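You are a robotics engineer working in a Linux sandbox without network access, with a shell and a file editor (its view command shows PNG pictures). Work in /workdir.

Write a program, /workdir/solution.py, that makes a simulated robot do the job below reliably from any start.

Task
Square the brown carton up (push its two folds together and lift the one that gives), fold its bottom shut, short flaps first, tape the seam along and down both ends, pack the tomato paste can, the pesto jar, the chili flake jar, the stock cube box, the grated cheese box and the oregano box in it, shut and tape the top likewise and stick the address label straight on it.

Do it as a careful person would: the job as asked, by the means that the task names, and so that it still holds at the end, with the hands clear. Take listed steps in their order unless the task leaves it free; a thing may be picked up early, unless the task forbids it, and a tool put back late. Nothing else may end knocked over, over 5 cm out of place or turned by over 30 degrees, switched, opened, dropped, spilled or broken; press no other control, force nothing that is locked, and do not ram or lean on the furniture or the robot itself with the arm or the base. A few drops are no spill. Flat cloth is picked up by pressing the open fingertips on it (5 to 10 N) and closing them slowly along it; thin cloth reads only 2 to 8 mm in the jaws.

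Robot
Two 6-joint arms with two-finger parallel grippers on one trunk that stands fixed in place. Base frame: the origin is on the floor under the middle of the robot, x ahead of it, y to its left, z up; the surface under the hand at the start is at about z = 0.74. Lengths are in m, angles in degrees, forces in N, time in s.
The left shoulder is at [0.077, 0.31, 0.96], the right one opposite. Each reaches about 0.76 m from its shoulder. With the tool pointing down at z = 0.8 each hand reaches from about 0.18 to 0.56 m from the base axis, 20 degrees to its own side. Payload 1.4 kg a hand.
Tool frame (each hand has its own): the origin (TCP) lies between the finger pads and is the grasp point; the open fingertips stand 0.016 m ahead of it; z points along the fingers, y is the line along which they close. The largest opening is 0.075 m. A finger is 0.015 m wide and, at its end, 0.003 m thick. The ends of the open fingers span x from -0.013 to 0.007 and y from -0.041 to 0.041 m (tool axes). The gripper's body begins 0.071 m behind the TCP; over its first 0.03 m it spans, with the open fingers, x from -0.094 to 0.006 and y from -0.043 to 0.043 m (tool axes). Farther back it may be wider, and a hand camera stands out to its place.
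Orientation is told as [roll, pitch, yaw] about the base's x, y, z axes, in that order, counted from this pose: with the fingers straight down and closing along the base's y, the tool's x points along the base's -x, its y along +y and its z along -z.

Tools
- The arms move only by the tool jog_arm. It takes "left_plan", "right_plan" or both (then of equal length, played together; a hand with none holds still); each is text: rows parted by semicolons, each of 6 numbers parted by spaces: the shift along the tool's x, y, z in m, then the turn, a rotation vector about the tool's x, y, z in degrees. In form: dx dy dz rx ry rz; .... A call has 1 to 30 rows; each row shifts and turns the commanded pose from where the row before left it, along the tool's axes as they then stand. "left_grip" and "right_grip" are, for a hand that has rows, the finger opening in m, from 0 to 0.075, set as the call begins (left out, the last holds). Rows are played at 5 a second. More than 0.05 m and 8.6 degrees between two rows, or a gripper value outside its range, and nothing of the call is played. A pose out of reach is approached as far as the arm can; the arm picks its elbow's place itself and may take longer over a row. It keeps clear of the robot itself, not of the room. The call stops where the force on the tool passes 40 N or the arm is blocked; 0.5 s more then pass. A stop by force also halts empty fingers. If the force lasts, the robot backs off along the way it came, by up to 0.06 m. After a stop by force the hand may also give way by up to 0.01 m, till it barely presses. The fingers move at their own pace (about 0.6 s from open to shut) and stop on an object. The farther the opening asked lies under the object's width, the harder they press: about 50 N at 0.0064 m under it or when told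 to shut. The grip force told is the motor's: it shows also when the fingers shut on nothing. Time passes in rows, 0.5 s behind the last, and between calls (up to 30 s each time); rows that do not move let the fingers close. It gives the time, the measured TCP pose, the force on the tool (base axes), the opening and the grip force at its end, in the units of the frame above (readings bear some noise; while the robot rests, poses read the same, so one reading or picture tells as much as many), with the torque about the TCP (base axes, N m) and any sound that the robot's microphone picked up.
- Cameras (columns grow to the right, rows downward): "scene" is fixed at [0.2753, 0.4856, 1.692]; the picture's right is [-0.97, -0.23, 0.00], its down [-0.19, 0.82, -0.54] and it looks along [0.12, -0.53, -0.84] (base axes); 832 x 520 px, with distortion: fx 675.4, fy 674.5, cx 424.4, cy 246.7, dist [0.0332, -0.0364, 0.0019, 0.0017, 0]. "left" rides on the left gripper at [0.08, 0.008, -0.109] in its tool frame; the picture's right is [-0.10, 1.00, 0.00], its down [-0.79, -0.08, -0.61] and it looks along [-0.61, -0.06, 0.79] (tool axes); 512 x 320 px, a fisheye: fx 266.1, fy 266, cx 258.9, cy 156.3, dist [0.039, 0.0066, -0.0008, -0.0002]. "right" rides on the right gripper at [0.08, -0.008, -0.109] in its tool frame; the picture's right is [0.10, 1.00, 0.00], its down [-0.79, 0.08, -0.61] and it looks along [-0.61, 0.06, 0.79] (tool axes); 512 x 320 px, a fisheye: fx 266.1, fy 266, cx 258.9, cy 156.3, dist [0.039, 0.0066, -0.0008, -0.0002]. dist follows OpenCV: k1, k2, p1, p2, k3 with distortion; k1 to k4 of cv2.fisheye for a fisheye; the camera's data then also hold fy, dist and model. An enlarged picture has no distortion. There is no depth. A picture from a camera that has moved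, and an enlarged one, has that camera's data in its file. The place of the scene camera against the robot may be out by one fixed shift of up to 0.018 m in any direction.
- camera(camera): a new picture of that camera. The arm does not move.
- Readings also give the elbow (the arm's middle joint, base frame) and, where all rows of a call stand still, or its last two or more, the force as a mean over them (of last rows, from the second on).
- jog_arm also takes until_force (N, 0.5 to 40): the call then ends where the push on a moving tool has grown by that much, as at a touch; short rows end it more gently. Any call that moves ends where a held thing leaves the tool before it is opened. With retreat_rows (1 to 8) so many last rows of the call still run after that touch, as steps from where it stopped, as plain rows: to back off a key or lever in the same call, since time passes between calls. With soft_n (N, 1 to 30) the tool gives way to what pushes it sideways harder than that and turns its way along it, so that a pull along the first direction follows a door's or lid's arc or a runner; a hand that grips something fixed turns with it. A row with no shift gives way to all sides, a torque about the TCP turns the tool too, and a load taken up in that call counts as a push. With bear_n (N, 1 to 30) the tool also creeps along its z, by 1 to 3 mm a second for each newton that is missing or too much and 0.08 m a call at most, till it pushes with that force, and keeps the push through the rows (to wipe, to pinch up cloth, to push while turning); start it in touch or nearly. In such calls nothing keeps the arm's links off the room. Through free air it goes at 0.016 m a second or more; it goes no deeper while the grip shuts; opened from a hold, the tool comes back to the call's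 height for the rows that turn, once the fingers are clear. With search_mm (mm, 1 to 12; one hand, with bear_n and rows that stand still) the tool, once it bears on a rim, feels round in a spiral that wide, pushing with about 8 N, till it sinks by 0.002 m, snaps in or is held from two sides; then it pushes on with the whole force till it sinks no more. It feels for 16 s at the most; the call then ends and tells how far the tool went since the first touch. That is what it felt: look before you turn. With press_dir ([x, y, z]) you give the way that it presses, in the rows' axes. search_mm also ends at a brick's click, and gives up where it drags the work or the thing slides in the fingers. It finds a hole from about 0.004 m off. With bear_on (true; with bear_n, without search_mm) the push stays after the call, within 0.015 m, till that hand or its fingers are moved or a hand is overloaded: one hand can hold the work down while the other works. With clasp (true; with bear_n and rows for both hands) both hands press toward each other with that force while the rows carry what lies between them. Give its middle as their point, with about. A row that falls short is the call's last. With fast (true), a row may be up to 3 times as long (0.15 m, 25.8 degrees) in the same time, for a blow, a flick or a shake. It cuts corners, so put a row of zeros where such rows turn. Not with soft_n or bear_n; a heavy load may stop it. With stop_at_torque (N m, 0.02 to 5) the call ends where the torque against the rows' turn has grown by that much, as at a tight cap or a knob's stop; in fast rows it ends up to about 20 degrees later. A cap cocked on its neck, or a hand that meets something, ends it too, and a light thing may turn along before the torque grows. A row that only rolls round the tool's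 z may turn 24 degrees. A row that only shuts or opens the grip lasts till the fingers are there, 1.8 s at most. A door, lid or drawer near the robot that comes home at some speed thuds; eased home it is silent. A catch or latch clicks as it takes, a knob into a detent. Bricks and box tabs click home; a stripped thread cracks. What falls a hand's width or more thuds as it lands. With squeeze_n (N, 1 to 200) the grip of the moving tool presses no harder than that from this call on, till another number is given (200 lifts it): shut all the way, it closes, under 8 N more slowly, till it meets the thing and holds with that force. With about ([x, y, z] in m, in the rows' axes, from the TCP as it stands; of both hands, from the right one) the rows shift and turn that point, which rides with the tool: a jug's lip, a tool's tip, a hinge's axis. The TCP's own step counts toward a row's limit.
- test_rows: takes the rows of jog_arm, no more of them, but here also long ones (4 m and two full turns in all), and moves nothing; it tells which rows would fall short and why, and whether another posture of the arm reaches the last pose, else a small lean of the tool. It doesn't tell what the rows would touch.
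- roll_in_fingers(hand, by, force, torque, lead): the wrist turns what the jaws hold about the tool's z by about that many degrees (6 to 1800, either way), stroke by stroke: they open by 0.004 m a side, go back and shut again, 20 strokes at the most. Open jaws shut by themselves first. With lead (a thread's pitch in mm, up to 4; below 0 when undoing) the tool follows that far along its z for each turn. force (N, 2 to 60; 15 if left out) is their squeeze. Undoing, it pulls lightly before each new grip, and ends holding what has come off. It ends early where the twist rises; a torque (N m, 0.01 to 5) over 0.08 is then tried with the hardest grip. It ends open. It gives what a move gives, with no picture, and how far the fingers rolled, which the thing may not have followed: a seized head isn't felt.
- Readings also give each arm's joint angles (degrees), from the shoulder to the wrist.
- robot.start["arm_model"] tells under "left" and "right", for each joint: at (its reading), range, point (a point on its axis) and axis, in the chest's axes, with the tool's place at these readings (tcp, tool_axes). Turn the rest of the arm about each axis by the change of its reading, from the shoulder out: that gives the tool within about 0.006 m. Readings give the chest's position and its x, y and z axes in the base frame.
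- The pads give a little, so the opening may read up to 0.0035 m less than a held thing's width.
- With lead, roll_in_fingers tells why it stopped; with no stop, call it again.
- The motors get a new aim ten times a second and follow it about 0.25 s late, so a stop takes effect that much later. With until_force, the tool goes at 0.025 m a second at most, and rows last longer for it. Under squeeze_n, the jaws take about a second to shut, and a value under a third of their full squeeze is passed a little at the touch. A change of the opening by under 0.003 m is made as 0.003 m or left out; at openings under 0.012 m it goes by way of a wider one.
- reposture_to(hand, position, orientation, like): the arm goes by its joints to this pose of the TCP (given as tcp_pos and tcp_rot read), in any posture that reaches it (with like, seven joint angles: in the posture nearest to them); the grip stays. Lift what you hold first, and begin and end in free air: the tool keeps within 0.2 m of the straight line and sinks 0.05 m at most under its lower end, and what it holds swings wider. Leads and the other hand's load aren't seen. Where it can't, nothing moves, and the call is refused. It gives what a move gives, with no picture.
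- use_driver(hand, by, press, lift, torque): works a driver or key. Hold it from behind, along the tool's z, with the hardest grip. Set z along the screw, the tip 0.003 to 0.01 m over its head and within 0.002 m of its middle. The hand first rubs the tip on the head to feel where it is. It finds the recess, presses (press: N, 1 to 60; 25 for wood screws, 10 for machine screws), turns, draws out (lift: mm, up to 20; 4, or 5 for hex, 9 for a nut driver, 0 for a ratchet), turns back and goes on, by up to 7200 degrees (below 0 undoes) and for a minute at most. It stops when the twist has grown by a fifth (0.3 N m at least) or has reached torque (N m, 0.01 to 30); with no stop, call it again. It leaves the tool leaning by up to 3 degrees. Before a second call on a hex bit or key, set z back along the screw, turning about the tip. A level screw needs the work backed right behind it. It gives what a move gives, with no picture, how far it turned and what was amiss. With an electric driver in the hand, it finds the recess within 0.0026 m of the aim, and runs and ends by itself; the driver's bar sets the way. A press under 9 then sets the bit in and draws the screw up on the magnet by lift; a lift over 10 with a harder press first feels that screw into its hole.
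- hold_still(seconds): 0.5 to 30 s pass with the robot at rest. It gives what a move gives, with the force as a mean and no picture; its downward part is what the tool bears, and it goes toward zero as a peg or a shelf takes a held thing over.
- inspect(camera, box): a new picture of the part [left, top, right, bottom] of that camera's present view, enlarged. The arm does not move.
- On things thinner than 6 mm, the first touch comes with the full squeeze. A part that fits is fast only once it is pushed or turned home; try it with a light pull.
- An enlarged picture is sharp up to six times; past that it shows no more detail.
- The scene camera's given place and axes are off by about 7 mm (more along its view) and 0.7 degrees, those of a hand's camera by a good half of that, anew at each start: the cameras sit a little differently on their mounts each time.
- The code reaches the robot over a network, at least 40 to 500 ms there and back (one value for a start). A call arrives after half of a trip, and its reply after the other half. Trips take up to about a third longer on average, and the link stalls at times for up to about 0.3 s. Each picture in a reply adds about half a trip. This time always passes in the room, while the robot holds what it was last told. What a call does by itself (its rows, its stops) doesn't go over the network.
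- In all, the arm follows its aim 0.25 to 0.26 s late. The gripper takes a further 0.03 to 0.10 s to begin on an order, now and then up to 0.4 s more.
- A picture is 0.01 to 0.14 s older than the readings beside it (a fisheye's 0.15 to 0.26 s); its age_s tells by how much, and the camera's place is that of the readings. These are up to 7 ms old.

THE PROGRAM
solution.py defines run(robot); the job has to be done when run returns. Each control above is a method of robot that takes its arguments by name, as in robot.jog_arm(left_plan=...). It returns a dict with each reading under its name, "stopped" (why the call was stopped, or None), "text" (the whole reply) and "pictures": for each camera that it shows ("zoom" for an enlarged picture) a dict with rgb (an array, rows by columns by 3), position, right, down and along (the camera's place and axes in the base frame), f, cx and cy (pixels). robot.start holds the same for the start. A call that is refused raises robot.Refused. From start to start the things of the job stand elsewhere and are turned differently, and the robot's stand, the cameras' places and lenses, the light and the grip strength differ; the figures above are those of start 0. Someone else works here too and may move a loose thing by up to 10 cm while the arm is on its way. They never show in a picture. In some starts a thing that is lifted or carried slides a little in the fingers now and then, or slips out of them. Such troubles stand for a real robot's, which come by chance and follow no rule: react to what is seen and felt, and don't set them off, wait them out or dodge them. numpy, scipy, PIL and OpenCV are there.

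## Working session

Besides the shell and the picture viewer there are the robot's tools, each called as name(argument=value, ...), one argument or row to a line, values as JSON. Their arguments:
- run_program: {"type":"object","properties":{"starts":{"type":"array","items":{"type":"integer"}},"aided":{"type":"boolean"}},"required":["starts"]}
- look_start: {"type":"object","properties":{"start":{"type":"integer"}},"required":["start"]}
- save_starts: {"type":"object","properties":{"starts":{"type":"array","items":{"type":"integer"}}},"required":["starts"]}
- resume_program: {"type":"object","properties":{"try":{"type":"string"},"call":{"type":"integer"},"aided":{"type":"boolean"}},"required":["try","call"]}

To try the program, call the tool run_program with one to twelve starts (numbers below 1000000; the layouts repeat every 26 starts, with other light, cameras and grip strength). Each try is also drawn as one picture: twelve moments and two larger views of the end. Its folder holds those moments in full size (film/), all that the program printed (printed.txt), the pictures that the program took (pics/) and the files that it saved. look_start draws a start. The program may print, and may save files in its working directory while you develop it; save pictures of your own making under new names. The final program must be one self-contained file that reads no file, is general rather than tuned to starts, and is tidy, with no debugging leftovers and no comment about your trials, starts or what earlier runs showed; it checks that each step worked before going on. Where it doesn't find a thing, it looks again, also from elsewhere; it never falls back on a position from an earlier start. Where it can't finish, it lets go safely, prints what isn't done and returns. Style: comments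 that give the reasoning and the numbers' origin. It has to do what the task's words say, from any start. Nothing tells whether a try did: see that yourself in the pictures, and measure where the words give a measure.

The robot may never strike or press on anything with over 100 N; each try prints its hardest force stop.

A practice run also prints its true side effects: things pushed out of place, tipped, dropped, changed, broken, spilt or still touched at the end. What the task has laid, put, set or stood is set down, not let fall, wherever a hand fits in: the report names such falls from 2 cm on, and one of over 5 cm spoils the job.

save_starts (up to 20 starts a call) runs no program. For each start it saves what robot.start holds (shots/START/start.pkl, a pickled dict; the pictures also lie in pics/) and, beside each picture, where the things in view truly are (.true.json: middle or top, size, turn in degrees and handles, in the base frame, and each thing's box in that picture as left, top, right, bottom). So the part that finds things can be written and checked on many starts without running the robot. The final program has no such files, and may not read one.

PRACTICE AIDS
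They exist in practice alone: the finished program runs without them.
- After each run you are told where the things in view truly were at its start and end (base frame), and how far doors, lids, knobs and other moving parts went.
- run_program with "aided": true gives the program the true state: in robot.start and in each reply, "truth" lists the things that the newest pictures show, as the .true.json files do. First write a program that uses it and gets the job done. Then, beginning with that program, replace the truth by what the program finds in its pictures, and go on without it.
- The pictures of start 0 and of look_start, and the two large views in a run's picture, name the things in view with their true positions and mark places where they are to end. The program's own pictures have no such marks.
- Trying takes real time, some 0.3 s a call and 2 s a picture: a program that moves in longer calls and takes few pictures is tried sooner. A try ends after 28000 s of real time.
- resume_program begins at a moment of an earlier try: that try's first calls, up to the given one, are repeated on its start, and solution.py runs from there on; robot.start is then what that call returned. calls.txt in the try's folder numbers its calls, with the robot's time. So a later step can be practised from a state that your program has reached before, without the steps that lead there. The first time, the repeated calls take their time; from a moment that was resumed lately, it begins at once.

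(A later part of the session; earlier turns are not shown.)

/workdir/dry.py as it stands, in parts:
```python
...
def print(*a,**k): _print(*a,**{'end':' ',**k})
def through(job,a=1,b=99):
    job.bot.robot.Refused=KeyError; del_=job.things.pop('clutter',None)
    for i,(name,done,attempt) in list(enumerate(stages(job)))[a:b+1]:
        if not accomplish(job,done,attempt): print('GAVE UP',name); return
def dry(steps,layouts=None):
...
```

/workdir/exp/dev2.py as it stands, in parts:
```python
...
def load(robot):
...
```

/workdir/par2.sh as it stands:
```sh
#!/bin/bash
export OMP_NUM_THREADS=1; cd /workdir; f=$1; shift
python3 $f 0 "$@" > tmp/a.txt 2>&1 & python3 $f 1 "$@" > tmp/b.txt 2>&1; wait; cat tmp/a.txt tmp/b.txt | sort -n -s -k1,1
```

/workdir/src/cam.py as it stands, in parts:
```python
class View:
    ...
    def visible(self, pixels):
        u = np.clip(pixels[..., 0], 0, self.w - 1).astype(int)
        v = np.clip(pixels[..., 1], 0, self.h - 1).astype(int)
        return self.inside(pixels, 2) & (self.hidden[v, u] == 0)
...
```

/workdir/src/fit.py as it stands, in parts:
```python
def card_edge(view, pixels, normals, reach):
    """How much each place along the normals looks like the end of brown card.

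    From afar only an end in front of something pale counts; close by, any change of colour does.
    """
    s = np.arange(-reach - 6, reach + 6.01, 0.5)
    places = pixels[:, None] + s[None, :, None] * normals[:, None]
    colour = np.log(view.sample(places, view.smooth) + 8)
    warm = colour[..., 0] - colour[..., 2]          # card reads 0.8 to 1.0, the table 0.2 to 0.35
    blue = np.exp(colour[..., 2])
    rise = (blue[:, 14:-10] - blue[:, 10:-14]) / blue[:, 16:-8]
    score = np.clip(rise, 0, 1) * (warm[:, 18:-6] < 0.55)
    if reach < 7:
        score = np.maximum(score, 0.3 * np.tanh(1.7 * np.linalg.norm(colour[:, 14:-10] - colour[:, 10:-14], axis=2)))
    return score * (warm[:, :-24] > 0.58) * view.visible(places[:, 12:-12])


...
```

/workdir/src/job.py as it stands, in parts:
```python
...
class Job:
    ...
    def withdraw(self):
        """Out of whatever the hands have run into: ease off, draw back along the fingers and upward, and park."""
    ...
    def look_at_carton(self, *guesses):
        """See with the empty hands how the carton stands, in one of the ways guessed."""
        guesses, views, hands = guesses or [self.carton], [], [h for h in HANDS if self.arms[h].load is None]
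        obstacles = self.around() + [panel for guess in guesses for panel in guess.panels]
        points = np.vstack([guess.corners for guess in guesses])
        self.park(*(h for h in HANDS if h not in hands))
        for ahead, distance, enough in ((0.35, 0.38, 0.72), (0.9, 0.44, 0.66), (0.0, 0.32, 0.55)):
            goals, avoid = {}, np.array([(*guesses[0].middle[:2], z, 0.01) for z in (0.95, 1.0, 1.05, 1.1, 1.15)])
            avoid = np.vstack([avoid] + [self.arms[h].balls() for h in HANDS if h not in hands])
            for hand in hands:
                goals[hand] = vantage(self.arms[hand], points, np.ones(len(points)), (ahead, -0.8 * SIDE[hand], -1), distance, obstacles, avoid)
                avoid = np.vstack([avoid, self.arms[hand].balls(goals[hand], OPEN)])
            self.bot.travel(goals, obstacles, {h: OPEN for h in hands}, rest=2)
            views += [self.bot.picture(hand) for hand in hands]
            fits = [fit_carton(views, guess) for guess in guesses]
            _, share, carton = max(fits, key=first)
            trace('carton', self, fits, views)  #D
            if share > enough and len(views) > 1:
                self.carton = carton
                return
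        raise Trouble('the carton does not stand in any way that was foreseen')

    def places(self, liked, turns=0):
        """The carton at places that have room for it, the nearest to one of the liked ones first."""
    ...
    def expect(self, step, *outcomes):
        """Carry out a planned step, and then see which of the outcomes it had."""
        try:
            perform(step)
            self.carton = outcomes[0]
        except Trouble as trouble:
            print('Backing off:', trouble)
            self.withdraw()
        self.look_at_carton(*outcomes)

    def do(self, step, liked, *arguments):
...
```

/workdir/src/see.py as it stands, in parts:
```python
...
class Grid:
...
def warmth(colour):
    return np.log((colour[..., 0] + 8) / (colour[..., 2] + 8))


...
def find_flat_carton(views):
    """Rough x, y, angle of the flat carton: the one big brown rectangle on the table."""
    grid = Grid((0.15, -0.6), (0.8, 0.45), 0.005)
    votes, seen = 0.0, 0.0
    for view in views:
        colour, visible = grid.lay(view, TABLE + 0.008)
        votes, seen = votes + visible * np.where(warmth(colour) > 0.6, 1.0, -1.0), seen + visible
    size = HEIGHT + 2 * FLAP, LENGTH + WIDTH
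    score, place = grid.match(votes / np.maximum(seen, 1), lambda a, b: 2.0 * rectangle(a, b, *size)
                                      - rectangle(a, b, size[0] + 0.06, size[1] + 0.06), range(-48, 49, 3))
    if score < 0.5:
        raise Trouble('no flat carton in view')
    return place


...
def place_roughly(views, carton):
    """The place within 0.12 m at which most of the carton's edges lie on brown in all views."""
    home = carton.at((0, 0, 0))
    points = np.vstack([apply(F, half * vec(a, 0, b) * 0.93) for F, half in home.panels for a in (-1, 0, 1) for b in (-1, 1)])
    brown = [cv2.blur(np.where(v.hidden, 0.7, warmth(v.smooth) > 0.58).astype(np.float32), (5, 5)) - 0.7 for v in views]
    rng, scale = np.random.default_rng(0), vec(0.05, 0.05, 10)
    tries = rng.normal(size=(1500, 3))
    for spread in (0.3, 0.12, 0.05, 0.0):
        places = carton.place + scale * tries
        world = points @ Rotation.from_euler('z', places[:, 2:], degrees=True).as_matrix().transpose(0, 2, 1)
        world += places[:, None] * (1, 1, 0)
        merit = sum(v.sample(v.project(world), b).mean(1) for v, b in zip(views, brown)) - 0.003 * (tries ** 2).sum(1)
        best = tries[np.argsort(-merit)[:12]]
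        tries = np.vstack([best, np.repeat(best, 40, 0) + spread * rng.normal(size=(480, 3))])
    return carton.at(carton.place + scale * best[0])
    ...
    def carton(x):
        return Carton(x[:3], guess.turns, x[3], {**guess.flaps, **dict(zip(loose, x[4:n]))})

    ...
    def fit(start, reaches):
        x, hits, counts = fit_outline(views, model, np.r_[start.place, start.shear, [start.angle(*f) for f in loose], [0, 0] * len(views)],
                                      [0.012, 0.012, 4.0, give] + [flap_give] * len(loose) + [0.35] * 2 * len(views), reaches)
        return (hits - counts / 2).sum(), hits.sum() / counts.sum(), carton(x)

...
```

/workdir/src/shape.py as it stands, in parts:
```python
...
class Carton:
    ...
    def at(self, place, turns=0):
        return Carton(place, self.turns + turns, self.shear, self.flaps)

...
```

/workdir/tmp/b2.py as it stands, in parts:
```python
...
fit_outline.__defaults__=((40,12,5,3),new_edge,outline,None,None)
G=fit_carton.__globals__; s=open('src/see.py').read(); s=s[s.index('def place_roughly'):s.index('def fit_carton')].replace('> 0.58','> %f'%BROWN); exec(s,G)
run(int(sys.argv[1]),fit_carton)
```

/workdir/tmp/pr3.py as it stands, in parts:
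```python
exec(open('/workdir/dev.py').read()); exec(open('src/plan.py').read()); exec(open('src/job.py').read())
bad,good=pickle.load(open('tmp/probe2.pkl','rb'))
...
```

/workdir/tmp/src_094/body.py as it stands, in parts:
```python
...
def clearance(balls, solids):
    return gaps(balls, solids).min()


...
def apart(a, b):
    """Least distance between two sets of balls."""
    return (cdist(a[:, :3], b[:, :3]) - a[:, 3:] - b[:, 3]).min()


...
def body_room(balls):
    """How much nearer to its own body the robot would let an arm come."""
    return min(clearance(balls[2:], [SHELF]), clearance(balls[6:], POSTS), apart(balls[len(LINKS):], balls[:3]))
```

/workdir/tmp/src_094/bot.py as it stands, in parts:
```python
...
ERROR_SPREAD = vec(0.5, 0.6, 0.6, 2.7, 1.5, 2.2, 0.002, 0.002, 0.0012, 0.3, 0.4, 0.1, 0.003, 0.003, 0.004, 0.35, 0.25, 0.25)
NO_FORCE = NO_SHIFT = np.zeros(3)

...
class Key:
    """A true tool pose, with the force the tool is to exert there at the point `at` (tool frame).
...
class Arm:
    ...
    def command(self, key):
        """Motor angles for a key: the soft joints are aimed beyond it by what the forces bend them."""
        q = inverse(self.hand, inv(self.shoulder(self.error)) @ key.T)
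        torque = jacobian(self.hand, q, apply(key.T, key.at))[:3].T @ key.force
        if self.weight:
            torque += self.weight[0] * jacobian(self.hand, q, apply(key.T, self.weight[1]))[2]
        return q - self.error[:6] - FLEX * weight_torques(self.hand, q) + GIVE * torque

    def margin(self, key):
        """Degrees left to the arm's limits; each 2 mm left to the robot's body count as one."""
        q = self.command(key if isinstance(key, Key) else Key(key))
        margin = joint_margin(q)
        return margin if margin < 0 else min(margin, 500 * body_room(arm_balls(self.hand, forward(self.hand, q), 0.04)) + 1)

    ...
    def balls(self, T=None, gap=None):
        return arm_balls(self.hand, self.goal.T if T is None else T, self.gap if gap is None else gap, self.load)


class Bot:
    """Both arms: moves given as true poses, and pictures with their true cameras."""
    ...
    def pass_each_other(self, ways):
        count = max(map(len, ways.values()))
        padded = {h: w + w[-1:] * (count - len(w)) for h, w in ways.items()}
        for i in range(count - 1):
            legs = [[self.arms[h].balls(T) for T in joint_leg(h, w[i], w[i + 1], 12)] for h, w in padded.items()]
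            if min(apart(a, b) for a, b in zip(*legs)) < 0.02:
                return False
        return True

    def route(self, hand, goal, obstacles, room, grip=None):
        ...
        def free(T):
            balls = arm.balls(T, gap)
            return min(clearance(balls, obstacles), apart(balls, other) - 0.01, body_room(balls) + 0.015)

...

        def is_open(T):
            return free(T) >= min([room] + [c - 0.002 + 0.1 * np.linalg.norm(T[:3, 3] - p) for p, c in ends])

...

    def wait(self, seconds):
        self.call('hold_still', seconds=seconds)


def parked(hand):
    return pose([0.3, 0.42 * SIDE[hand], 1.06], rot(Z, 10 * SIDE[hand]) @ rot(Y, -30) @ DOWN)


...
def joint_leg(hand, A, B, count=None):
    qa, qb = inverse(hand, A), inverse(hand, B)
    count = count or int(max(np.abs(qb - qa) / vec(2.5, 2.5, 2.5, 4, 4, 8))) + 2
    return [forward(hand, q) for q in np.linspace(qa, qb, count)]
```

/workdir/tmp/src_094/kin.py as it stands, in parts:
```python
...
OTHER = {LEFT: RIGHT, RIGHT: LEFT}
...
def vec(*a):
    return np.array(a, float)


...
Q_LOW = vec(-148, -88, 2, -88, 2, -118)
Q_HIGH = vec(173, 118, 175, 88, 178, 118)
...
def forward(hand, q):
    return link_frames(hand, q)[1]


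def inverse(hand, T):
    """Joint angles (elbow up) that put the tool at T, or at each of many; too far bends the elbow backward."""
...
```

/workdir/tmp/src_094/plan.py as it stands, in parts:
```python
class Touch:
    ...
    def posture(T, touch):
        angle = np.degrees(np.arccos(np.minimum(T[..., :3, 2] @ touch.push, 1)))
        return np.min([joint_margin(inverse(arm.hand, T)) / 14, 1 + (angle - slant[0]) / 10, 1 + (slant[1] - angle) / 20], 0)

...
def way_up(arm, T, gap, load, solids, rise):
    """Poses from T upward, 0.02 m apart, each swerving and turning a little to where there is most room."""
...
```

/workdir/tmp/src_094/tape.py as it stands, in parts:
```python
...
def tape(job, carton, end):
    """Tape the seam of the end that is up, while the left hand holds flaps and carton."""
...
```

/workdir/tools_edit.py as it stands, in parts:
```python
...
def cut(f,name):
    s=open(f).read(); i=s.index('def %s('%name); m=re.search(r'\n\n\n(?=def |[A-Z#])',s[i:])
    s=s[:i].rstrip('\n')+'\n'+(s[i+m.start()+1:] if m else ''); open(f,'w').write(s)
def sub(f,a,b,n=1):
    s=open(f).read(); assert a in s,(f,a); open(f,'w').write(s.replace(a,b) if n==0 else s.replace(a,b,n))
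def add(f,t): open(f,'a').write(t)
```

View /workdir/tmp/m.png

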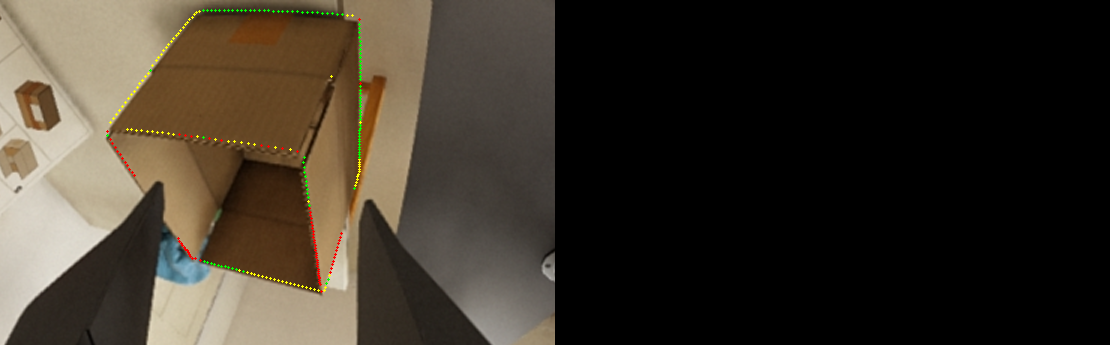

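```bash
cd /workdir && python3 - <<'E'
from tools_edit import *
sub('src/fit.py','''# card reads 0.8 to 1.0, the table 0.2 to 0.35''','''# card reads 0.45 (at a glancing angle) to 1.0, the table 0.15 to 0.4''')
sub('src/fit.py','''    rise = (blue[:, 14:-10] - blue[:, 10:-14]) / blue[:, 16:-8]
    score = np.clip(rise, 0, 1) * (warm[:, 18:-6] < 0.55)
    if reach < 7:
        score = np.maximum(score, 0.3 * np.tanh(1.7 * np.linalg.norm(colour[:, 14:-10] - colour[:, 10:-14], axis=2)))
    return score * (warm[:, :-24] > 0.58) * view.visible(places[:, 12:-12])''','''    rise = np.maximum((blue[:, 14:-10] - blue[:, 10:-14]) / blue[:, 16:-8], 1.3 * (warm[:, 10:-14] - warm[:, 14:-10]))
    inside, outside = warm[:, :-24], warm[:, 18:-6]
    score = np.clip(rise, 0, 1) * (inside > 0.45) * (outside < np.minimum(0.55, inside - 0.12))
    if reach < 7:
        change = np.linalg.norm(colour[:, 14:-10] - colour[:, 10:-14], axis=2)
        score = np.maximum(score, 0.3 * np.tanh(1.7 * change) * (np.maximum(inside, warm[:, 8:-16]) > 0.42))
    return score * view.visible(places[:, 12:-12])''')
sub('src/see.py','warmth(v.smooth) > 0.58','warmth(v.smooth) > 0.5')
sub('src/see.py','np.where(warmth(colour) > 0.6, 1.0, -1.0)','np.where(warmth(colour) > 0.52, 1.0, -1.0)')
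sub('src/job.py','''in one of the ways guessed."""''','''in one of the ways guessed; the first is the likeliest."""''')
sub('src/job.py','''            _, share, carton = max(fits, key=first)
''','''            _, share, carton = max(fits, key=lambda fit: fit[0] + 10 * (fit is fits[0]))
''')
sub('src/job.py','''            self.withdraw()
        self.look_at_carton(*outcomes)''','''            self.withdraw()
            outcomes = outcomes[::-1]
        self.look_at_carton(*outcomes)''')
E
cat >> dry.py <<'E'
import pickle,glob,types
class _U(pickle.Unpickler):
    def persistent_load(self,p): return globals()[p[2:]]
def ck(run,stage):
    for f in glob.glob('/workdir/runs/%s/ck_*.pkl'%run):
        job=_U(open(f,'rb')).load()
        if job.stage==stage:
            job.bot.robot=types.SimpleNamespace(Refused=KeyError); job.__dict__.setdefault('taken',None); return job
E
sed -n 1,75p src/tape.py; grep -n "no free way" -B1 runs/096_start5[56]/out.txt | cut -c1-130
```

```text
# The tape gun in its own frame, which is the tool's frame for a plain grip on the handle from above.
ROLLER, ROLLER_RADIUS, ROLL, ROLL_RADIUS = vec(0.189, 0.03, -0.006), 0.014, vec(0.085, -0.027, -0.006), 0.055
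GUN = np.array([(x, 0, -0.006, 0.017) for x in np.arange(-0.085, 0.02, 0.015)]
               + [(*(ROLL + rot(Z, a) @ vec(0.03, 0, z)), 0.026) for a in range(0, 360, 36) for z in (-0.008, 0.008)]
               + [(x, y, z, r) for x, y, r in ((0.189, 0.03, 0.014), (0.165, 0.02, 0.014), (0.18, 0.0, 0.012))
                  for z in (-0.024, -0.006, 0.012)])
GUN_WEIGHT, GUN_MIDDLE, HANDLE = 4.5, vec(0.07, -0.015, -0.006), 0.022
GUN_HEIGHT = BOARD_TOP + 0.023      # of that frame while the gun lies on its board


def gun_solids(F):
    """Handle, roll and head of the gun lying at F."""
    return {'gun handle': (F @ pose((-0.037, 0, -0.006)), vec(0.066, 0.012, 0.016)),
            'gun roll': (F @ pose(ROLL), vec(ROLL_RADIUS, 0, 0.029)),
            'gun head': (F @ pose((0.17, 0.012, -0.006)), vec(0.035, 0.033, 0.029))}


GUN_PARTS = tuple(gun_solids(np.eye(4)))


def least_tilt(arm, *frames):
    """The least lean of the hand along the handle with which it reaches the gun at these places."""
    for tilt in range(0, 46, 3):
        if min(arm.margin(shifted(F @ pose(NO_SHIFT, rot(Y, -tilt)), h * Z)) for F in frames for h in (0, 0.05)) > 3:
            return tilt
    raise Trouble('the tape gun lies out of reach')


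def look_at_gun(job):
    points = apply(job.gun, [(x, y, -0.03) for x in (-0.1, -0.04, 0.02, 0.08, 0.12) for y in (-0.06, 0.01)])
    find_gun(job, job.look(RIGHT, points, 2, distance=0.26), job.gun[:2, 3] - 0.13, job.gun[:2, 3] + 0.13)


def take_gun(job, tilt):
    """Grip the handle from above, the hand leaning along it by `tilt`; returns the tool's pose in the gun's frame."""
    arm, grip = job.arms[RIGHT], pose(NO_SHIFT, rot(Y, -tilt))
    T = job.gun @ grip
    job.travel({RIGHT: shifted(T, 0.075 * Z)}, {RIGHT: 0.06}, rest=2)
    if find([job.bot.picture(RIGHT)], GUN_TOPS[1:], job.gun[:2, 3] - 0.006, job.gun[:2, 3] + 0.006, [yaw_of(job.gun)])[0] < 0.25:
        raise Trouble('the tape gun has been moved')
    job.bot.steer({RIGHT: [Key(shifted(T, h * Z)) for h in (0.045, 0.02, 0.0)]})
    job.bot.move({RIGHT: [arm.goal]}, {RIGHT: 0.0}, rest=5, squeeze_n=200)
    if not arm.holds(HANDLE):
        job.bot.move({RIGHT: [arm.goal]}, {RIGHT: 0.06}, rest=4)
        raise Trouble('the fingers did not close on the handle of the tape gun')
    for name in GUN_PARTS:
        del job.things[name]
    arm.load, arm.weight = carried(GUN, inv(grip)), (GUN_WEIGHT, apply(inv(grip), GUN_MIDDLE))
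    return grip


def lay_gun(job, F, grip):
    """Lower the gun from just over F and let go."""
    arm, T = job.arms[RIGHT], F @ grip
    job.bot.steer({RIGHT: [Key(shifted(T, h * Z)) for h in (0.015, 0.008, 0.003)]}, step=0.01)
    arm.weight = None
    job.bot.move({RIGHT: [T]}, step=0.004)
    job.bot.move({RIGHT: [T]}, {RIGHT: 0.06}, rest=4)
    arm.load, job.gun = None, F
    job.things.update(gun_solids(F))
    job.bot.move({RIGHT: [shifted(T, 0.075 * Z)]})


def shift_gun(job, F):
    """Move the gun a little on its board."""
    start = job.gun
    grip = take_gun(job, least_tilt(job.arms[RIGHT], start, F))
    job.bot.move({RIGHT: [shifted(start @ grip, 0.015 * Z), shifted(F @ grip, 0.015 * Z)]}, step=0.01)
    lay_gun(job, F, grip)


def nearer_place(job):
    """The nearest place on its board where the hand can take the gun from straight above."""
runs/096_start55/out.txt-28-143 tumble (0.497,0.0184,-2.47) (0.43,-0.06,0) 0.738
runs/096_start55/out.txt:29:Backing off: no free way for the left hand to [0.34 0.15 0.81]
--
runs/096_start55/out.txt-32-154 tumble (0.498,0.0196,-2.66) (0.43,-0.06,0) 0.776
runs/096_start55/out.txt:33:Backing off: no free way for the left hand to [0.34 0.15 0.81]
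--
runs/096_start55/out.txt-114-577 felt {-0.0029 -0.00338}
runs/096_start55/out.txt:115:Backing off: no free way for the left hand to [0.33 0.22 1.  ]
--
runs/096_start56/out.txt-45-272 tumble (0.516,-0.0807,21.5) (0.37,0.048,0) 0.532
runs/096_start56/out.txt:46:Backing off: no free way for the left hand to [ 0.32 -0.03  0.86]
```

```bash
cd /workdir && sed -n 1,190p src/turn.py
```

```text
# By the way the carton rests: how far above its middle the fingertips take it to slide it, and their squeeze.
SLIDES = {1: (-0.02, 8), 2: (-0.03, 10), 3: (0.0, 14)}


def clasp(job, carton, frames, spot, squeeze):
    """Take the end walls between the fingertips, at `spot` from the middle, and lead the carton through the poses."""
    bot, keys = job.bot, {}
    yield job.room(carton, frames[1:]) + 0.5
    held = spot @ carton.T[:3, :3]
    boxes = [carton_panels(T, carton.shear, carton.flaps) for T in frames]
    for hand in (RIGHT, LEFT):
        touches = [Touch(apply(T, held + SIDE[hand] * HALF[0] * X), -SIDE[hand] * T[:3, 0], -SIDE[hand] * squeeze * T[:3, 0],
                         panels, T[:3, :3] @ frames[0][:3, :3].T) for T, panels in zip(frames, boxes)]
        # Fingers that point straight at a wall skid off it; slanted by 42 degrees or more they hold.
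        keys[hand], merit = fingertip_keys(job.arms[hand], touches, job.around(), (0.0, 0.3, 0.6), slant=(42, 90))
        yield merit
    yield
    out = {h: SIDE[h] * carton.along for h in HANDS}
    job.travel({h: eased(keys[h][0], 0.016 * out[h]).T for h in HANDS}, {h: 0.0 for h in HANDS})
    # The walls lean by some millimetres, so close in till the two tips together lag behind their aims.
    for depth in np.arange(0.0, 0.025, 0.005):
        bot.move({h: [eased(keys[h][0], -depth * out[h])] for h in HANDS}, step=0.005)
        felt = {h: job.arms[h].miss(keys[h][0]) @ out[h] for h in HANDS}
        if sum(felt.values()) + 2 * depth > 0.007:
            break
    else:
        raise Trouble('the fingertips met no carton')
    trace('note', job, 'felt', felt)  #D
    keys = {h: [Key(shifted(k.T, felt[h] * SIDE[h] * T[:3, 0]), k.force, k.at) for k, T in zip(keys[h], frames)] for h in HANDS}
    bot.move({h: keys[h][:1] for h in HANDS})
    for i in range(1, len(frames), 4):
        bot.move({h: keys[h][i:i + 4] for h in HANDS}, step=0.012, turn=4)
        trace('spy', job)  #D
        tips = [apply(job.arms[h].tool(), keys[h][0].at) for h in HANDS]
        if np.linalg.norm(tips[0] - tips[1]) < LENGTH - 0.03:
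            raise Trouble('the carton has slipped from the fingertips')
    bot.move({h: [eased(keys[h][-1]), eased(keys[h][-1], 0.016 * SIDE[h] * frames[-1][:3, 0])] for h in HANDS}, step=0.008)


def flap_grip(panels, hand, end, slant, aside):
    """A key that pinches a short flap `aside` from the middle of its edge, the fingers slanted within its plane."""
    F = panels[3 * WALLS.index(hand) + (3 + end) // 2][0]
    normal = -SIDE[hand] * end * F[:3, 1]
    return key_at(apply(F, (SIDE[hand] * aside, 0, FLAP / 2 - 0.019)), rot(normal, -slant) @ axes(-F[:3, 2], y=normal), TIP)


def drawn_back(key):
    return eased(key, -0.036 * key.T[:3, 2])


def pinch_keys(job, hand, end, moments):
    """The best pinch to keep while the panels go through these moments: its merit and its keys."""
    arm, best = job.arms[hand], (-9.0, None)
    grips = list(itertools.product(range(-30, 49, 6), (-0.045, -0.02, 0.02, 0.045)))
    for grip in sorted(grips, key=lambda grip: -arm.margin(flap_grip(moments[2], hand, end, *grip))):
        keys = [flap_grip(panels, hand, end, *grip) for panels in moments]
        probes = list(zip([drawn_back(keys[0]), drawn_back(keys[-1])] + keys[::2], [moments[0], moments[-1]] + moments[::2]))
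        merit = 1.0
        for key, panels in probes:
            merit = min(merit, arm.margin(key) / 13)
            if merit > best[0]:
                merit = min(merit, clearance(arm.balls(key.T, 0.03), panels + job.around()) / 0.008)
            if merit <= best[0]:
                break
        best = max(best, (merit, keys), key=first)
        if merit == 1:
            break
    return best


def by_flaps(job, carton, goal):
    """Carry the empty carton by its open short flaps, tipping it if the goal says so, and twist it square.

    Squeezed from outside, a carton with its bottom open would fold up.  The wrists cannot follow a quarter
    turn, so it goes in three stages, between which it rests on an edge and the hands take a new hold in turn.
    One hand is enough for a stage that the other cannot reach.
    """
    bot, tilt = job.bot, 90 * (goal.turns - carton.turns)
    end, stages = BOTTOM if carton.turns < 2 else TOP, []

    def state(share, lift):
        there = carton.at(carton.place + share * (goal.place - carton.place))
        T = turned(there.T, there.along, share * tilt, there.middle)
        # Twisted to 93 degrees, the walls spring back to square.
        shear = carton.shear + share * (93 - carton.shear) * carton.limp
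        lowest = min(apply(F, half * CORNERS)[:, 2].min() for F, half in carton_panels(T, shear, carton.flaps))
        T = shifted(T, (TABLE + lift - lowest) * Z)
        return T, carton_panels(T, shear, carton.flaps)

    for low, high in ((0, 1 / 3), (1 / 3, 2 / 3), (2 / 3, 1)) if tilt else ((0, 1),):
        frames, moments = map(list, zip(*(state(low + (high - low) * share, lift) for share, lift
                                          in ((0, 0), (0.1, 0.014), (0.5, 0.014), (0.97, 0.014), (1, 0)))))
        yield job.room(carton, frames[1:]) + 0.5
        pinches = {hand: pinch_keys(job, hand, end, moments) for hand in HANDS}
        merits = sorted(merit for merit, _ in pinches.values())
        yield merits[0] if high == 1 else merits[1]
        enough = merits[0] if high == 1 else min(merits[1], 0.8)
        stages.append(({hand: keys for hand, (merit, keys) in pinches.items() if merit >= enough}, moments[0]))
    yield

    def let_go(hands):
        bot.move({h: [job.arms[h].goal] for h in hands}, {h: 0.03 for h in hands}, rest=3)
        bot.move({h: [drawn_back(job.arms[h].goal)] for h in hands}, step=0.012)

    holding = []
    for keys, panels in stages:
        for hand in sorted(HANDS, key=lambda h: (h not in keys, h in holding)):
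            if hand in holding:
                let_go([hand])
            if hand not in keys:
                bot.travel({hand: parked(hand)}, job.around() + panels)
                continue
            bot.travel({hand: drawn_back(keys[hand][0]).T}, job.around() + panels, {hand: 0.03})
            bot.move({hand: keys[hand][:1]}, step=0.01)
            bot.move({hand: keys[hand][:1]}, {hand: 0.0}, rest=4)
            trace('note', job, 'pinch', hand, 1000 * job.arms[hand].gap, 1000 * job.arms[hand].miss())  #D
        holding = list(keys)
        bot.move({h: keys[h][1:] for h in holding}, step=0.012, turn=4)
        trace('spy', job)  #D
    let_go(holding)


def slide(job, carton, goal):
    if carton.shear < 45:
        return drag(job, carton, goal)
    if carton.limp:
        return by_flaps(job, carton, goal)
    height, squeeze = SLIDES[carton.turns]
    return clasp(job, carton, [blend(carton.T, goal.T, s) for s in np.linspace(0, 1, 6)], height * Z, squeeze)


def tumble(job, carton, goal):
    """Tip the carton a quarter turn away from the robot.

    The tips take it behind its middle.  As they rise, its weight turns it between them with its far lower
    edge trailing on the table; that edge swings through under the tips, and as they sink again it takes
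    the carton the rest of the way.
    """
    T, u, ahead = carton.T, carton.along, carton.across
    edge = vec(*carton.place[:2], TABLE) + ahead * ((carton.corners - carton.middle) @ ahead).max()
    spot = 0.005 * Z - 0.052 * ahead
    held, lever = spot @ T[:3, :3], edge - carton.middle - spot
    over = math.degrees(math.atan2(lever @ ahead, -lever[2]))

    def tipped(tilt, share=1.0):
        return turned(turned(T, u, tilt, edge), Z, share * (goal.place[2] - carton.place[2]), edge)

    def landing(tilt):
        return shifted(tipped(tilt), (goal.middle - tipped(90)[:3, 3]) * (1, 1, 0))

    yield (apply(landing(90) @ inv(T), [edge + s * u for s in (-HALF[0], HALF[0])])[:, 0].min() - job.table_edge) / 0.01
    swung = min(90.0, over + 27)
    way = (apply(landing(swung), held) - carton.middle - spot) * (1, 1, 0)
    frames = []
    for tilt in np.linspace(0, over, 9):
        share = np.clip((tilt - 5) / (over - 5), 0, 1)
        F = tipped(tilt, share)
        frames.append(shifted(F, (carton.middle + spot - apply(F, held)) * (1, 1, 0) + share * (way + 0.007 * Z)))
    frames.append(shifted(landing(swung), apply(frames[-1], held) - apply(landing(swung), held)))
    frames += [landing(tilt) for tilt in np.linspace(swung, 90, 1 + int((95 - swung) / 6))]
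    yield from clasp(job, carton, frames + [shifted(frames[-1], -0.002 * Z)], spot, 14)


def tip_over(job, carton, liked):
    """Turn the carton a quarter turn away from the robot and set it down near one of the liked places."""
    if carton.turns == 1:
        # Its trailing edge lets a tumbling carton be steered only so far.
        liked = [np.r_[place[0], carton.place[1:] + np.clip(place[1:] - carton.place[1:], (-0.05, -12), (0.05, 12))] for place in liked]
    way = tumble if carton.turns == 1 else by_flaps
    if way is by_flaps:
        yield rate(itertools.islice(by_flaps(job, carton, carton.at(carton.place, 1)), 2))
    merit, goal, step = best_of(((goal, way(job, carton, goal)) for goal in job.places(liked, 1)), 6)
    yield merit
    yield
    trace('note', job, 'tumble', carton.place, goal.place, merit)  #D
    job.expect(step, goal, carton.at((carton.place + goal.place) / 2))


def turn_on(job, liked):
    starts = [(0.44, -0.08, 0)] if job.carton.turns == 1 else [(0.51, job.carton.place[1], 0)]
    job.do(tip_over, starts, np.array(liked, float))


def twist_square(job, carton):
    step = by_flaps(job, carton, carton)
    yield rate(step)
    yield
    job.expect(step, carton.sheared(90.0), carton)
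```

```bash
cd /workdir && sed -n 24,36p runs/096_start55/out.txt | cut -c1-120;  sed -n 43,52p runs/096_start56/out.txt | cut -c1-120; sed -n 111,117p runs/096_start55/out.txt | cut -c1-120; cat > tmp/p2.py <<'E'
exec(open('/workdir/dry.py').read())
_route=Bot.route
def route(self,hand,goal,obstacles,room,grip=None):
    w=_route(self,hand,goal,obstacles,room,grip); arm=self.arms[hand]
    if w is None:
        print('\nNOWAY',hand,'margin %.1f'%arm.margin(goal),'q',np.rint(arm.command(Key(goal))),'from',np.round(arm.goal.T[:3,3],2),np.rint(arm.command(arm.goal)),'m %.1f'%arm.margin(arm.goal.T))
        for T in (arm.goal.T,goal):
            b=arm.balls(T,max(arm.gap,grip or 0)); print('[%.3f %.3f %.3f]'%(clearance(b,obstacles),apart(b,self.arms[OTHER[hand]].balls()),body_room(b)))
    return w
Bot.route=route
for run,st in [('096_start57',6),('096_start54',6),('096_start55',2),('096_start56',8),('096_start55',16)][int(sys.argv[1])::2]:
    print('\n0',run); through(ck(run,st),st,st)
E
./par2.sh tmp/p2.py | cut -c1-330
```

```text
132 gave 0.0109
143 LOOK92 130,-90 k0 497,18,-2 sh89 -0,1,-1,1/0,-1,-0,1 
== 1 open the carton: call 143 t 247 cpu 41
143 tip_over (0.497,0.0184,-2.47) 0.738
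143 tumble (0.497,0.0184,-2.47) (0.43,-0.06,0) 0.738
Backing off: no free way for the left hand to [0.34 0.15 0.81]
154 LOOK85 -38,104 k0 498,20,-3 sh89 -2,0,2,0/0,-1,0,1 
154 tip_over (0.498,0.0196,-2.66) 0.776
154 tumble (0.498,0.0196,-2.66) (0.43,-0.06,0) 0.776
Backing off: no free way for the left hand to [0.34 0.15 0.81]
164 LOOK78 -47,93 k0 497,20,-2 sh89 -3,-3,4,2/0,-1,0,1 
164 tip_over (0.497,0.0197,-2.39) 0.682
164 tumble (0.497,0.0197,-2.39) (0.43,-0.06,0) 0.682
== 7 lay it on its back: call 272 t 571 cpu 98
272 tip_over (0.516,-0.0807,21.5) 0.532
272 tumble (0.516,-0.0807,21.5) (0.37,0.048,0) 0.532
Backing off: no free way for the left hand to [ 0.32 -0.03  0.86]
283 LOOK28 -77,-48 k2 468,-100,21 sh89 90,90,90,90/1,-0,-1,2 | TRUE k2 513,-82,21 sh89 90,90,90,90/1,0,1,0 t0
286 LOOK43 -40,-102 k3 474,-96,19 sh90 90,90,90,90/1,-2,1,7 | TRUE k3 513,-82,21 sh89 90,90,90,90/1,0,1,0 t90
289 LOOK38 -93,-170 k3 474,-97,20 sh89 90,90,90,90/-0,-3,-0,6 | TRUE k3 513,-82,21 sh89 90,90,90,90/1,0,1,0 t90
Backing off: the carton does not stand in any way that was foreseen
300 LOOK83 90 k2 515,-79,21 sh89 90,90,90,90/-0,-0,-5,-1 
300 tip_over (0.515,-0.079,21.3) 0.545
== 15 fold the short top flaps: call 573 t 1260 cpu 314
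573 close_top (0.37,0.0597,0.673) -0.808
573 slide (0.43,-0.048,24) 0.889
577 felt {-0.0029 -0.00338}
Backing off: no free way for the left hand to [0.33 0.22 1.  ]
592 LOOK80 92 k3 426,-39,22 sh90 90,90,90,90/-0,63,0,65 
592 close_top (0.426,-0.0386,22.3) 0.952

0 096_start57 tape (47,-11,33) 1.00; 
0 096_start55 tip_ov (50,2,-2) 0.74; tumble (43,-6,0) 0.74; 
NOWAY left margin 11.0 q [ 43.  25. 164. -66. 125.  21.] from [0.4  0.16 0.99] [ 8. 25. 79. 71. 58.  9.] m 17.4 [0.055 0.135 0.122] [0.021 0.162 0.019] Backing off: no free way for the left hand to [0.34 0.15 0.81] tip_ov (46,-2,-1) 0.07; tumble (43,-6,0) 0.07; 
NOWAY left margin 0.9 q [ 64.  21. 167. -82. 152.  13.] from [0.41 0.12 1.03] [ 3. 27. 85. 70. 32. 64.] m 18.2 [0.086 0.273 0.152] [0.015 0.265 -0.008] Backing off: no free way for the left hand to [0.3  0.1  0.88] tip_ov (45,-4,-1) -0.45; Backing off: the arms find no way to do it tip_ov (45,-4,-1) -0.45; Backing off: the arms 
0 096_start55 close_ (37,6,1) -0.81; slide (43,-5,24) 0.89; 
NOWAY left margin 6.7 q [-15.  20. 104.  81.  31.  21.] from [0.38 0.08 0.8 ] [ 22.  24. 142. -28.  75.  70.] m 32.7 [-0.012 0.216 0.071] [0.059 0.402 0.076] 
NOWAY left margin 6.7 q [-15.  20. 104.  81.  31.  21.] from [0.38 0.08 0.8 ] [ 22.  24. 142. -28.  75.  70.] m 32.7 [-0.012 0.222 0.071] [0.059 0.291 0.076] Backing off: no free way for the left hand to [0.33 0.22 1.  ] close_ (43,-5,24) 0.89; 
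0 096_start54 
NOWAY right margin 0.4 q [-43.  69.  26.  68. 103.  39.] from [ 0.43 -0.65  0.92] [-53.  43.  62.  64.  80. 102.] m 16.5 [0.089 0.473 0.188] [0.037 0.470 0.111] Backing off: no free way for the right hand to [ 0.47 -0.67  0.85] 
NOWAY right margin 0.4 q [-43.  69.  26.  68. 103.  39.] from [ 0.43 -0.65  0.92] [-53.  43.  62.  64.  80. 102.] m 16.5 [0.089 0.472 0.188] [0.037 0.462 0.111] Backing off: no free way for the right hand to [ 0.47 -0.67  0.85] 
NOWAY right margin 0.4 q [-43.  69.  26.  68. 103.  39.] from [ 0.43 -0.65  0.92] [-53.  43.  62.  64.  80. 102.] m 16.5 [0.089 0.472 0.188] [0.037 0.462 0.111] Backing off: no free way for the right hand to [ 0.47 -0.67  0.85] 
NOWAY right margin 0.4 q [-43.  69.  26.  68. 103.  39.] from [ 0.43 -0.65  0.92] [-53.  43.  62.  64.  80. 102.] m 16.5 [0.089 0.472 0.188] [0.037 0.462 0.111] Backing off: no free way for the right hand to [ 0.47 -0.67  0.85] 
NOWAY right margin 0.4 q [-43.  69.  26.  68. 103.  39.] from [ 0.43 -0.65  0.92] [-53.  43.  62.  64.  80. 102.] m 16.5 [0.089 0.472 0.188] [0.037 0.462 0.111] Backing off: no free way for the right hand to [ 0.47 -0.67  0.85] GAVE UP tape the bottom 
0 096_start56 tip_ov (52,-8,21) 0.53; tumble (37,5,0) 0.53; 
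NOWAY left margin 6.9 q [ 72.  43.  95.  55. 165. 101.] from [0.43 0.07 1.03] [10. 30. 79. 60. 36. 63.] m 27.7 [0.098 0.294 0.163] [0.033 0.138 0.010] Backing off: no free way for the left hand to [ 0.32 -0.03  0.86] tip_ov (44,-2,11) -0.26; slide (51,-3,0) 0.96; tip_ov (51,-3,0) 0.96; tumble (37,5,0) 0.96; 
```

```bash
cd /workdir && grep -n "LIMITS\|^def \|^[A-Z_, ]* = " src/kin.py src/body.py src/plan.py | cut -c1-170; grep -n "def joint_margin" -A14 src/kin.py; grep -n "def clearance" -B22 -A4 src/body.py | cut -c1-170
```

```text
src/kin.py:10:X, Y, Z = np.eye(3)
src/kin.py:11:DOWN = np.diag([-1.0, 1.0, -1.0])      # tool axes with the fingers straight down
src/kin.py:12:HANDS = ('left', 'right')
src/kin.py:13:LEFT, RIGHT = HANDS
src/kin.py:14:SIDE = {LEFT: 1.0, RIGHT: -1.0}
src/kin.py:15:OTHER = {LEFT: RIGHT, RIGHT: LEFT}
src/kin.py:16:ORIENTATIONS = Rotation.random(16000, random_state=0).as_matrix()
src/kin.py:19:def vec(*a):
src/kin.py:23:def first(items):
src/kin.py:27:def unit(v):
src/kin.py:32:def rot(axis, deg):
src/kin.py:36:def rotvec(R):
src/kin.py:40:def from_rotvec(v):
src/kin.py:44:def wrap(deg, period=360.0):
src/kin.py:48:def pose(p, R=None):
src/kin.py:49:    T = np.eye(4)
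src/kin.py:56:def poses(places, rotations):
src/kin.py:57:    T = np.tile(np.eye(4), (len(rotations), 1, 1))
src/kin.py:62:def inv(T):
src/kin.py:66:def apply(T, p):
src/kin.py:70:def shifted(T, d):
src/kin.py:74:def turned(T, axis, deg, about):
src/kin.py:75:    R = rot(axis, deg)
src/kin.py:79:def axes(z, x=None, y=None):
src/kin.py:88:def rpy_to_axes(rpy):
src/kin.py:92:def axes_to_rpy(R):
src/kin.py:96:def blend(A, B, s):
src/kin.py:102:Q_ZERO = vec(0, 0, 90, 0, 90, 0)
src/kin.py:103:Q_LOW = vec(-148, -88, 2, -88, 2, -118)
src/kin.py:104:Q_HIGH = vec(173, 118, 175, 88, 178, 118)
src/kin.py:105:UPPER_ARM, FOREARM, FOREARM_BEND = 0.264, math.hypot(0.245, 0.06), math.atan2(0.06, 0.245)
src/kin.py:106:WRIST_LINK = 0.074
src/kin.py:107:WRIST_IN_TOOL = vec(-0.044, 0, -0.1664)
src/kin.py:110:def joint_lines(hand):
src/kin.py:118:def link_frames(hand, q):
src/kin.py:123:        R = from_rotvec(a * dq)
src/kin.py:124:        T = T @ pose(p - R @ p, R)
src/kin.py:129:def forward(hand, q):
src/kin.py:133:def inverse(hand, T):
src/kin.py:153:def joint_margin(q):
src/kin.py:160:def joint_axes(hand, frames):
src/kin.py:163:    F = np.array(frames)
src/kin.py:167:def jacobian(hand, q, point):
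src/kin.py:173:def weight_torques(hand, q):
src/body.py:3:OPEN = 0.075
src/body.py:4:TIP = vec(0.001, 0, 0.016)          # middle of the fingertips' end edge, tool frame
src/body.py:7:def finger_balls():
src/body.py:19:FINGER = finger_balls()
src/body.py:21:PALM = np.array([(x, y, -0.067, 0.013) for x in np.linspace(-0.083, -0.005, 6) for y in np.linspace(-0.03, 0.03, 5)]
src/body.py:26:LINKS = np.array([(1, 0.08, 0, 1.05, 0.05), (1, 0.08, 0, 1.14, 0.05), (2, 0.08, 0, 1.224, 0.055), (2, 0.14, 0, 1.28, 0.045),
src/body.py:33:def hand_balls(gap):
src/body.py:38:def arm_balls(hand, T, gap, load=None):
src/body.py:47:def box(centre, size, yaw=0.0):
src/body.py:51:def gaps(balls, solids):
src/body.py:65:def distances(balls, solids):
src/body.py:69:def clearance(balls, solids):
src/body.py:73:def skin(solid):
src/body.py:81:def carried(balls, T):
src/body.py:85:def apart(a, b):
src/body.py:91:SHELF = box((-0.03, 0, 0.829), (0.396, 0.856, 0.078))
src/body.py:92:POSTS = [(pose((0.06, 0.3 * s, 0.935)), vec(0.072, 0, 0.076)) for s in SIDE.values()]
src/body.py:95:def body_room(balls):
src/plan.py:11:TIP_CORNERS = vec([0.007, 0.003, 0.016], [0.007, -0.003, 0.016], [-0.005, 0.003, 0.016], [-0.005, -0.003, 0.016])
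src/plan.py:13:OUTERMOST = np.array([(x, y, -0.067, 0.013) for x in (-0.083, -0.005) for y in (-0.03, 0.03)] + [PALM[34], PALM[-1]])
src/plan.py:16:def key_at(point, R, at, force=NO_FORCE, firm=NO_FORCE):
src/plan.py:20:def fingertip_keys(arm, touches, obstacles, follow=(0.0,), slant=(0, 90), near=0.012, firm=NO_FORCE):
src/plan.py:62:        R = np.array([turns[touch, share] for share in follow])[shares[live]] @ pool[live]
src/plan.py:63:        T = poses(touch.point - R @ TIP, R)
src/plan.py:75:        R = from_rotvec(rng.normal(size=3) * spread) @ best[1]
src/plan.py:80:def eased(key, shift=NO_FORCE):
src/plan.py:85:def crowding(balls, solids):
src/plan.py:90:def strain(arm, T):
src/plan.py:95:def least(cost, limits):
src/plan.py:102:def way_up(arm, T, gap, load, solids, rise):
153:def joint_margin(q):
154-    """Degrees left to the nearest joint limit; each 2 mm that the arm can still stretch count as one."""
155-    bend = np.radians(q[..., 2]) - FOREARM_BEND
156-    stretch = np.sign(bend) * (UPPER_ARM + FOREARM) * (1 - np.cos(bend / 2))
157-    return np.minimum(np.minimum(q - Q_LOW, Q_HIGH - q).min(-1), 500 * stretch - 1)
158-
159-
160-def joint_axes(hand, frames):
161-    """A point on each joint's axis and its direction, for links that stand at frames."""
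162-    points, dirs = joint_lines(hand)
163-    F = np.array(frames)
164-    return np.einsum('nij,nj->ni', F[:, :3, :3], points) + F[:, :3, 3], np.einsum('nij,nj->ni', F[:, :3, :3], dirs)
165-
166-
167-def jacobian(hand, q, point):
47-def box(centre, size, yaw=0.0):
48-    return pose(centre, rot(Z, yaw)), np.asarray(size, float) / 2
49-
50-
51-def gaps(balls, solids):
52-    """Distance of each ball (columns) from each solid (rows); negative where they overlap.
53-
54-    A solid is (pose, half sizes): a box, or with no second size a cylinder about its z.
55-    """
56-    frames, half = np.array([T for T, _ in solids]), np.array([h for _, h in solids])
57-    d = np.abs((balls[None, :, :3] - frames[:, None, :3, 3]) @ frames[:, :3, :3])
58-    turned_ones = half[:, 1] == 0
59-    d[turned_ones, :, 0] = np.hypot(d[turned_ones, :, 0], d[turned_ones, :, 1])
60-    d[turned_ones, :, 1] = -1
61-    d -= half[:, None]
62-    return np.linalg.norm(np.maximum(d, 0), axis=2) + np.minimum(d.max(2), 0) - balls[:, 3]
63-
64-
65-def distances(balls, solids):
66-    return gaps(balls, solids).min(0)
67-
68-
69:def clearance(balls, solids):
70-    return gaps(balls, solids).min()
71-
72-
73-def skin(solid):
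```

```bash
cd /workdir && python3 - <<'E'
from tools_edit import *
s=open('src/bot.py').read()
a=s.index("        def is_open(T):\n"); b=s.index("    def wait(self")
s=s[:a]+'''        def is_open(q):
            T = forward(hand, q)
            return free(T) >= min([room] + [c - 0.002 + 0.1 * np.linalg.norm(T[:3, 3] - p) for p, c in ends])

        def grow(tree, target):
            """Lead the way that ends nearest to the target on towards it; tells whether it got there."""
            way = min(tree, key=lambda w: np.linalg.norm((w[-1] - target) / JOINT_STEP))
            leg = joint_leg(way[-1], target)[1:]
            reached = list(itertools.takewhile(is_open, leg))
            if reached and arm.margin(forward(hand, reached[-1])) > 1:
                tree.append(way + reached[-1:])
                return len(reached) == len(leg)

        def shortest(way):
            skips = (i for i in range(len(way) - 1, 1, -1) if all(map(is_open, joint_leg(way[0], way[i]))))
            return way[:1] + shortest(way[next(skips, 1):]) if len(way) > 2 else way

        # Two trees of ways grow from the ends till they can be joined: at first each climbs to where there is
        # most room, then they branch by chance, mostly near their ends or an easy posture.
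        rng, trees = np.random.default_rng(0), ([[inverse(hand, start)]], [[inverse(hand, goal)]])
        if all(map(is_open, joint_leg(trees[0][0][0], trees[1][0][0]))):
            return [start, goal]
        climbed = [start, goal]
        for attempt in range(900):
            side = attempt % 2
            near, far = trees[side], trees[1 - side]
            if attempt < 16:
                climbed[side] = way_up(arm, climbed[side], gap, arm.load, obstacles, 0.015)[-1]
                target = inverse(hand, climbed[side])
            else:
                around = near[rng.integers(len(near))][-1] if rng.random() < 0.7 else inverse(hand, parked(hand))
                target = np.clip(around + rng.normal(size=6) * JOINT_STEP * rng.choice((2, 6)), Q_LOW + 6, Q_HIGH - 6)
            grow(near, target)
            if grow(far, near[-1][-1]):
                way = shortest((near[-1] + far[-1][-2::-1])[::1 - 2 * side])
                return [start] + [forward(hand, q) for q in way[1:-1]] + [goal]
        return None

'''+s[b:]
open('src/bot.py','w').write(s)
cut('src/bot.py','joint_leg')
add('src/bot.py','''def joint_leg(a, b):
    return np.linspace(a, b, int(max(np.abs(b - a) / JOINT_STEP)) + 2)
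''')
sub('src/bot.py','''            legs = [[self.arms[h].balls(T) for T in joint_leg(h, w[i], w[i + 1], 12)] for h, w in padded.items()]''','''            legs = [[self.arms[h].balls(forward(h, q)) for q in np.linspace(inverse(h, w[i]), inverse(h, w[i + 1]), 12)]
                    for h, w in padded.items()]''')
sub('src/bot.py','NO_FORCE = NO_SHIFT','JOINT_STEP = vec(2.5, 2.5, 2.5, 4, 4, 8)        # degrees that move the hand by about 15 mm\nNO_FORCE = NO_SHIFT')
sub('src/tape.py','for h in (0, 0.05)) > 3','for h in (0, 0.075)) > 3')
sub('src/turn.py','job.expect(step, goal, carton.at((carton.place + goal.place) / 2))','job.expect(step, goal, carton.at((carton.place + goal.place) / 2), carton)')
sub('src/job.py','''        obstacles = self.around() + [panel for guess in guesses for panel in guess.panels]
''','''        # Where a hand stands, the carton is not.
        both = np.vstack([arm.balls() for arm in self.arms.values()])
        obstacles = self.around() + [panel for guess in guesses for panel in guess.panels if clearance(both, [panel]) > 0]
''')
s=open('tmp/p2.py').read().replace("    w=_route(self,hand,goal,obstacles,room,grip)","    t=time.time(); w=_route(self,hand,goal,obstacles,room,grip); t=time.time()-t\n    if t>1.5: print('{%.0fs %s}'%(t,w and len(w)))\n    pass")
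open('tmp/p2.py','w').write(s)
E
grep -n joint_leg src/*.py | cut -c1-80; ./par2.sh tmp/p2.py | cut -c1-330
```

```text
src/bot.py:252:            leg = joint_leg(way[-1], target)[1:]
src/bot.py:259:            skips = (i for i in range(len(way) - 1, 1, -1) if all
src/bot.py:265:        if all(map(is_open, joint_leg(trees[0][0][0], trees[1][0]
src/bot.py:295:def joint_leg(a, b):

0 096_start57 tape (47,-11,33) 1.00; {5s 3} {6s 4} 
0 096_start55 tip_ov (50,2,-2) 0.74; tumble (43,-6,0) 0.74; {9s 4} {4s 3} {2s 4} {7s 3} {7s 3} 
0 096_start55 close_ (37,6,1) -0.81; slide (43,-5,24) 0.89; {2s 4} {2s 3} close_ (43,-5,24) 0.89; {5s 4} {3s 4} 
0 096_start54 tape (45,-12,31) 1.00; {6s 3} {3s 3} {8s 4} 
0 096_start56 tip_ov (52,-8,21) 0.53; tumble (37,5,0) 0.53; {8s 4} {5s 3} {5s 3} 
```

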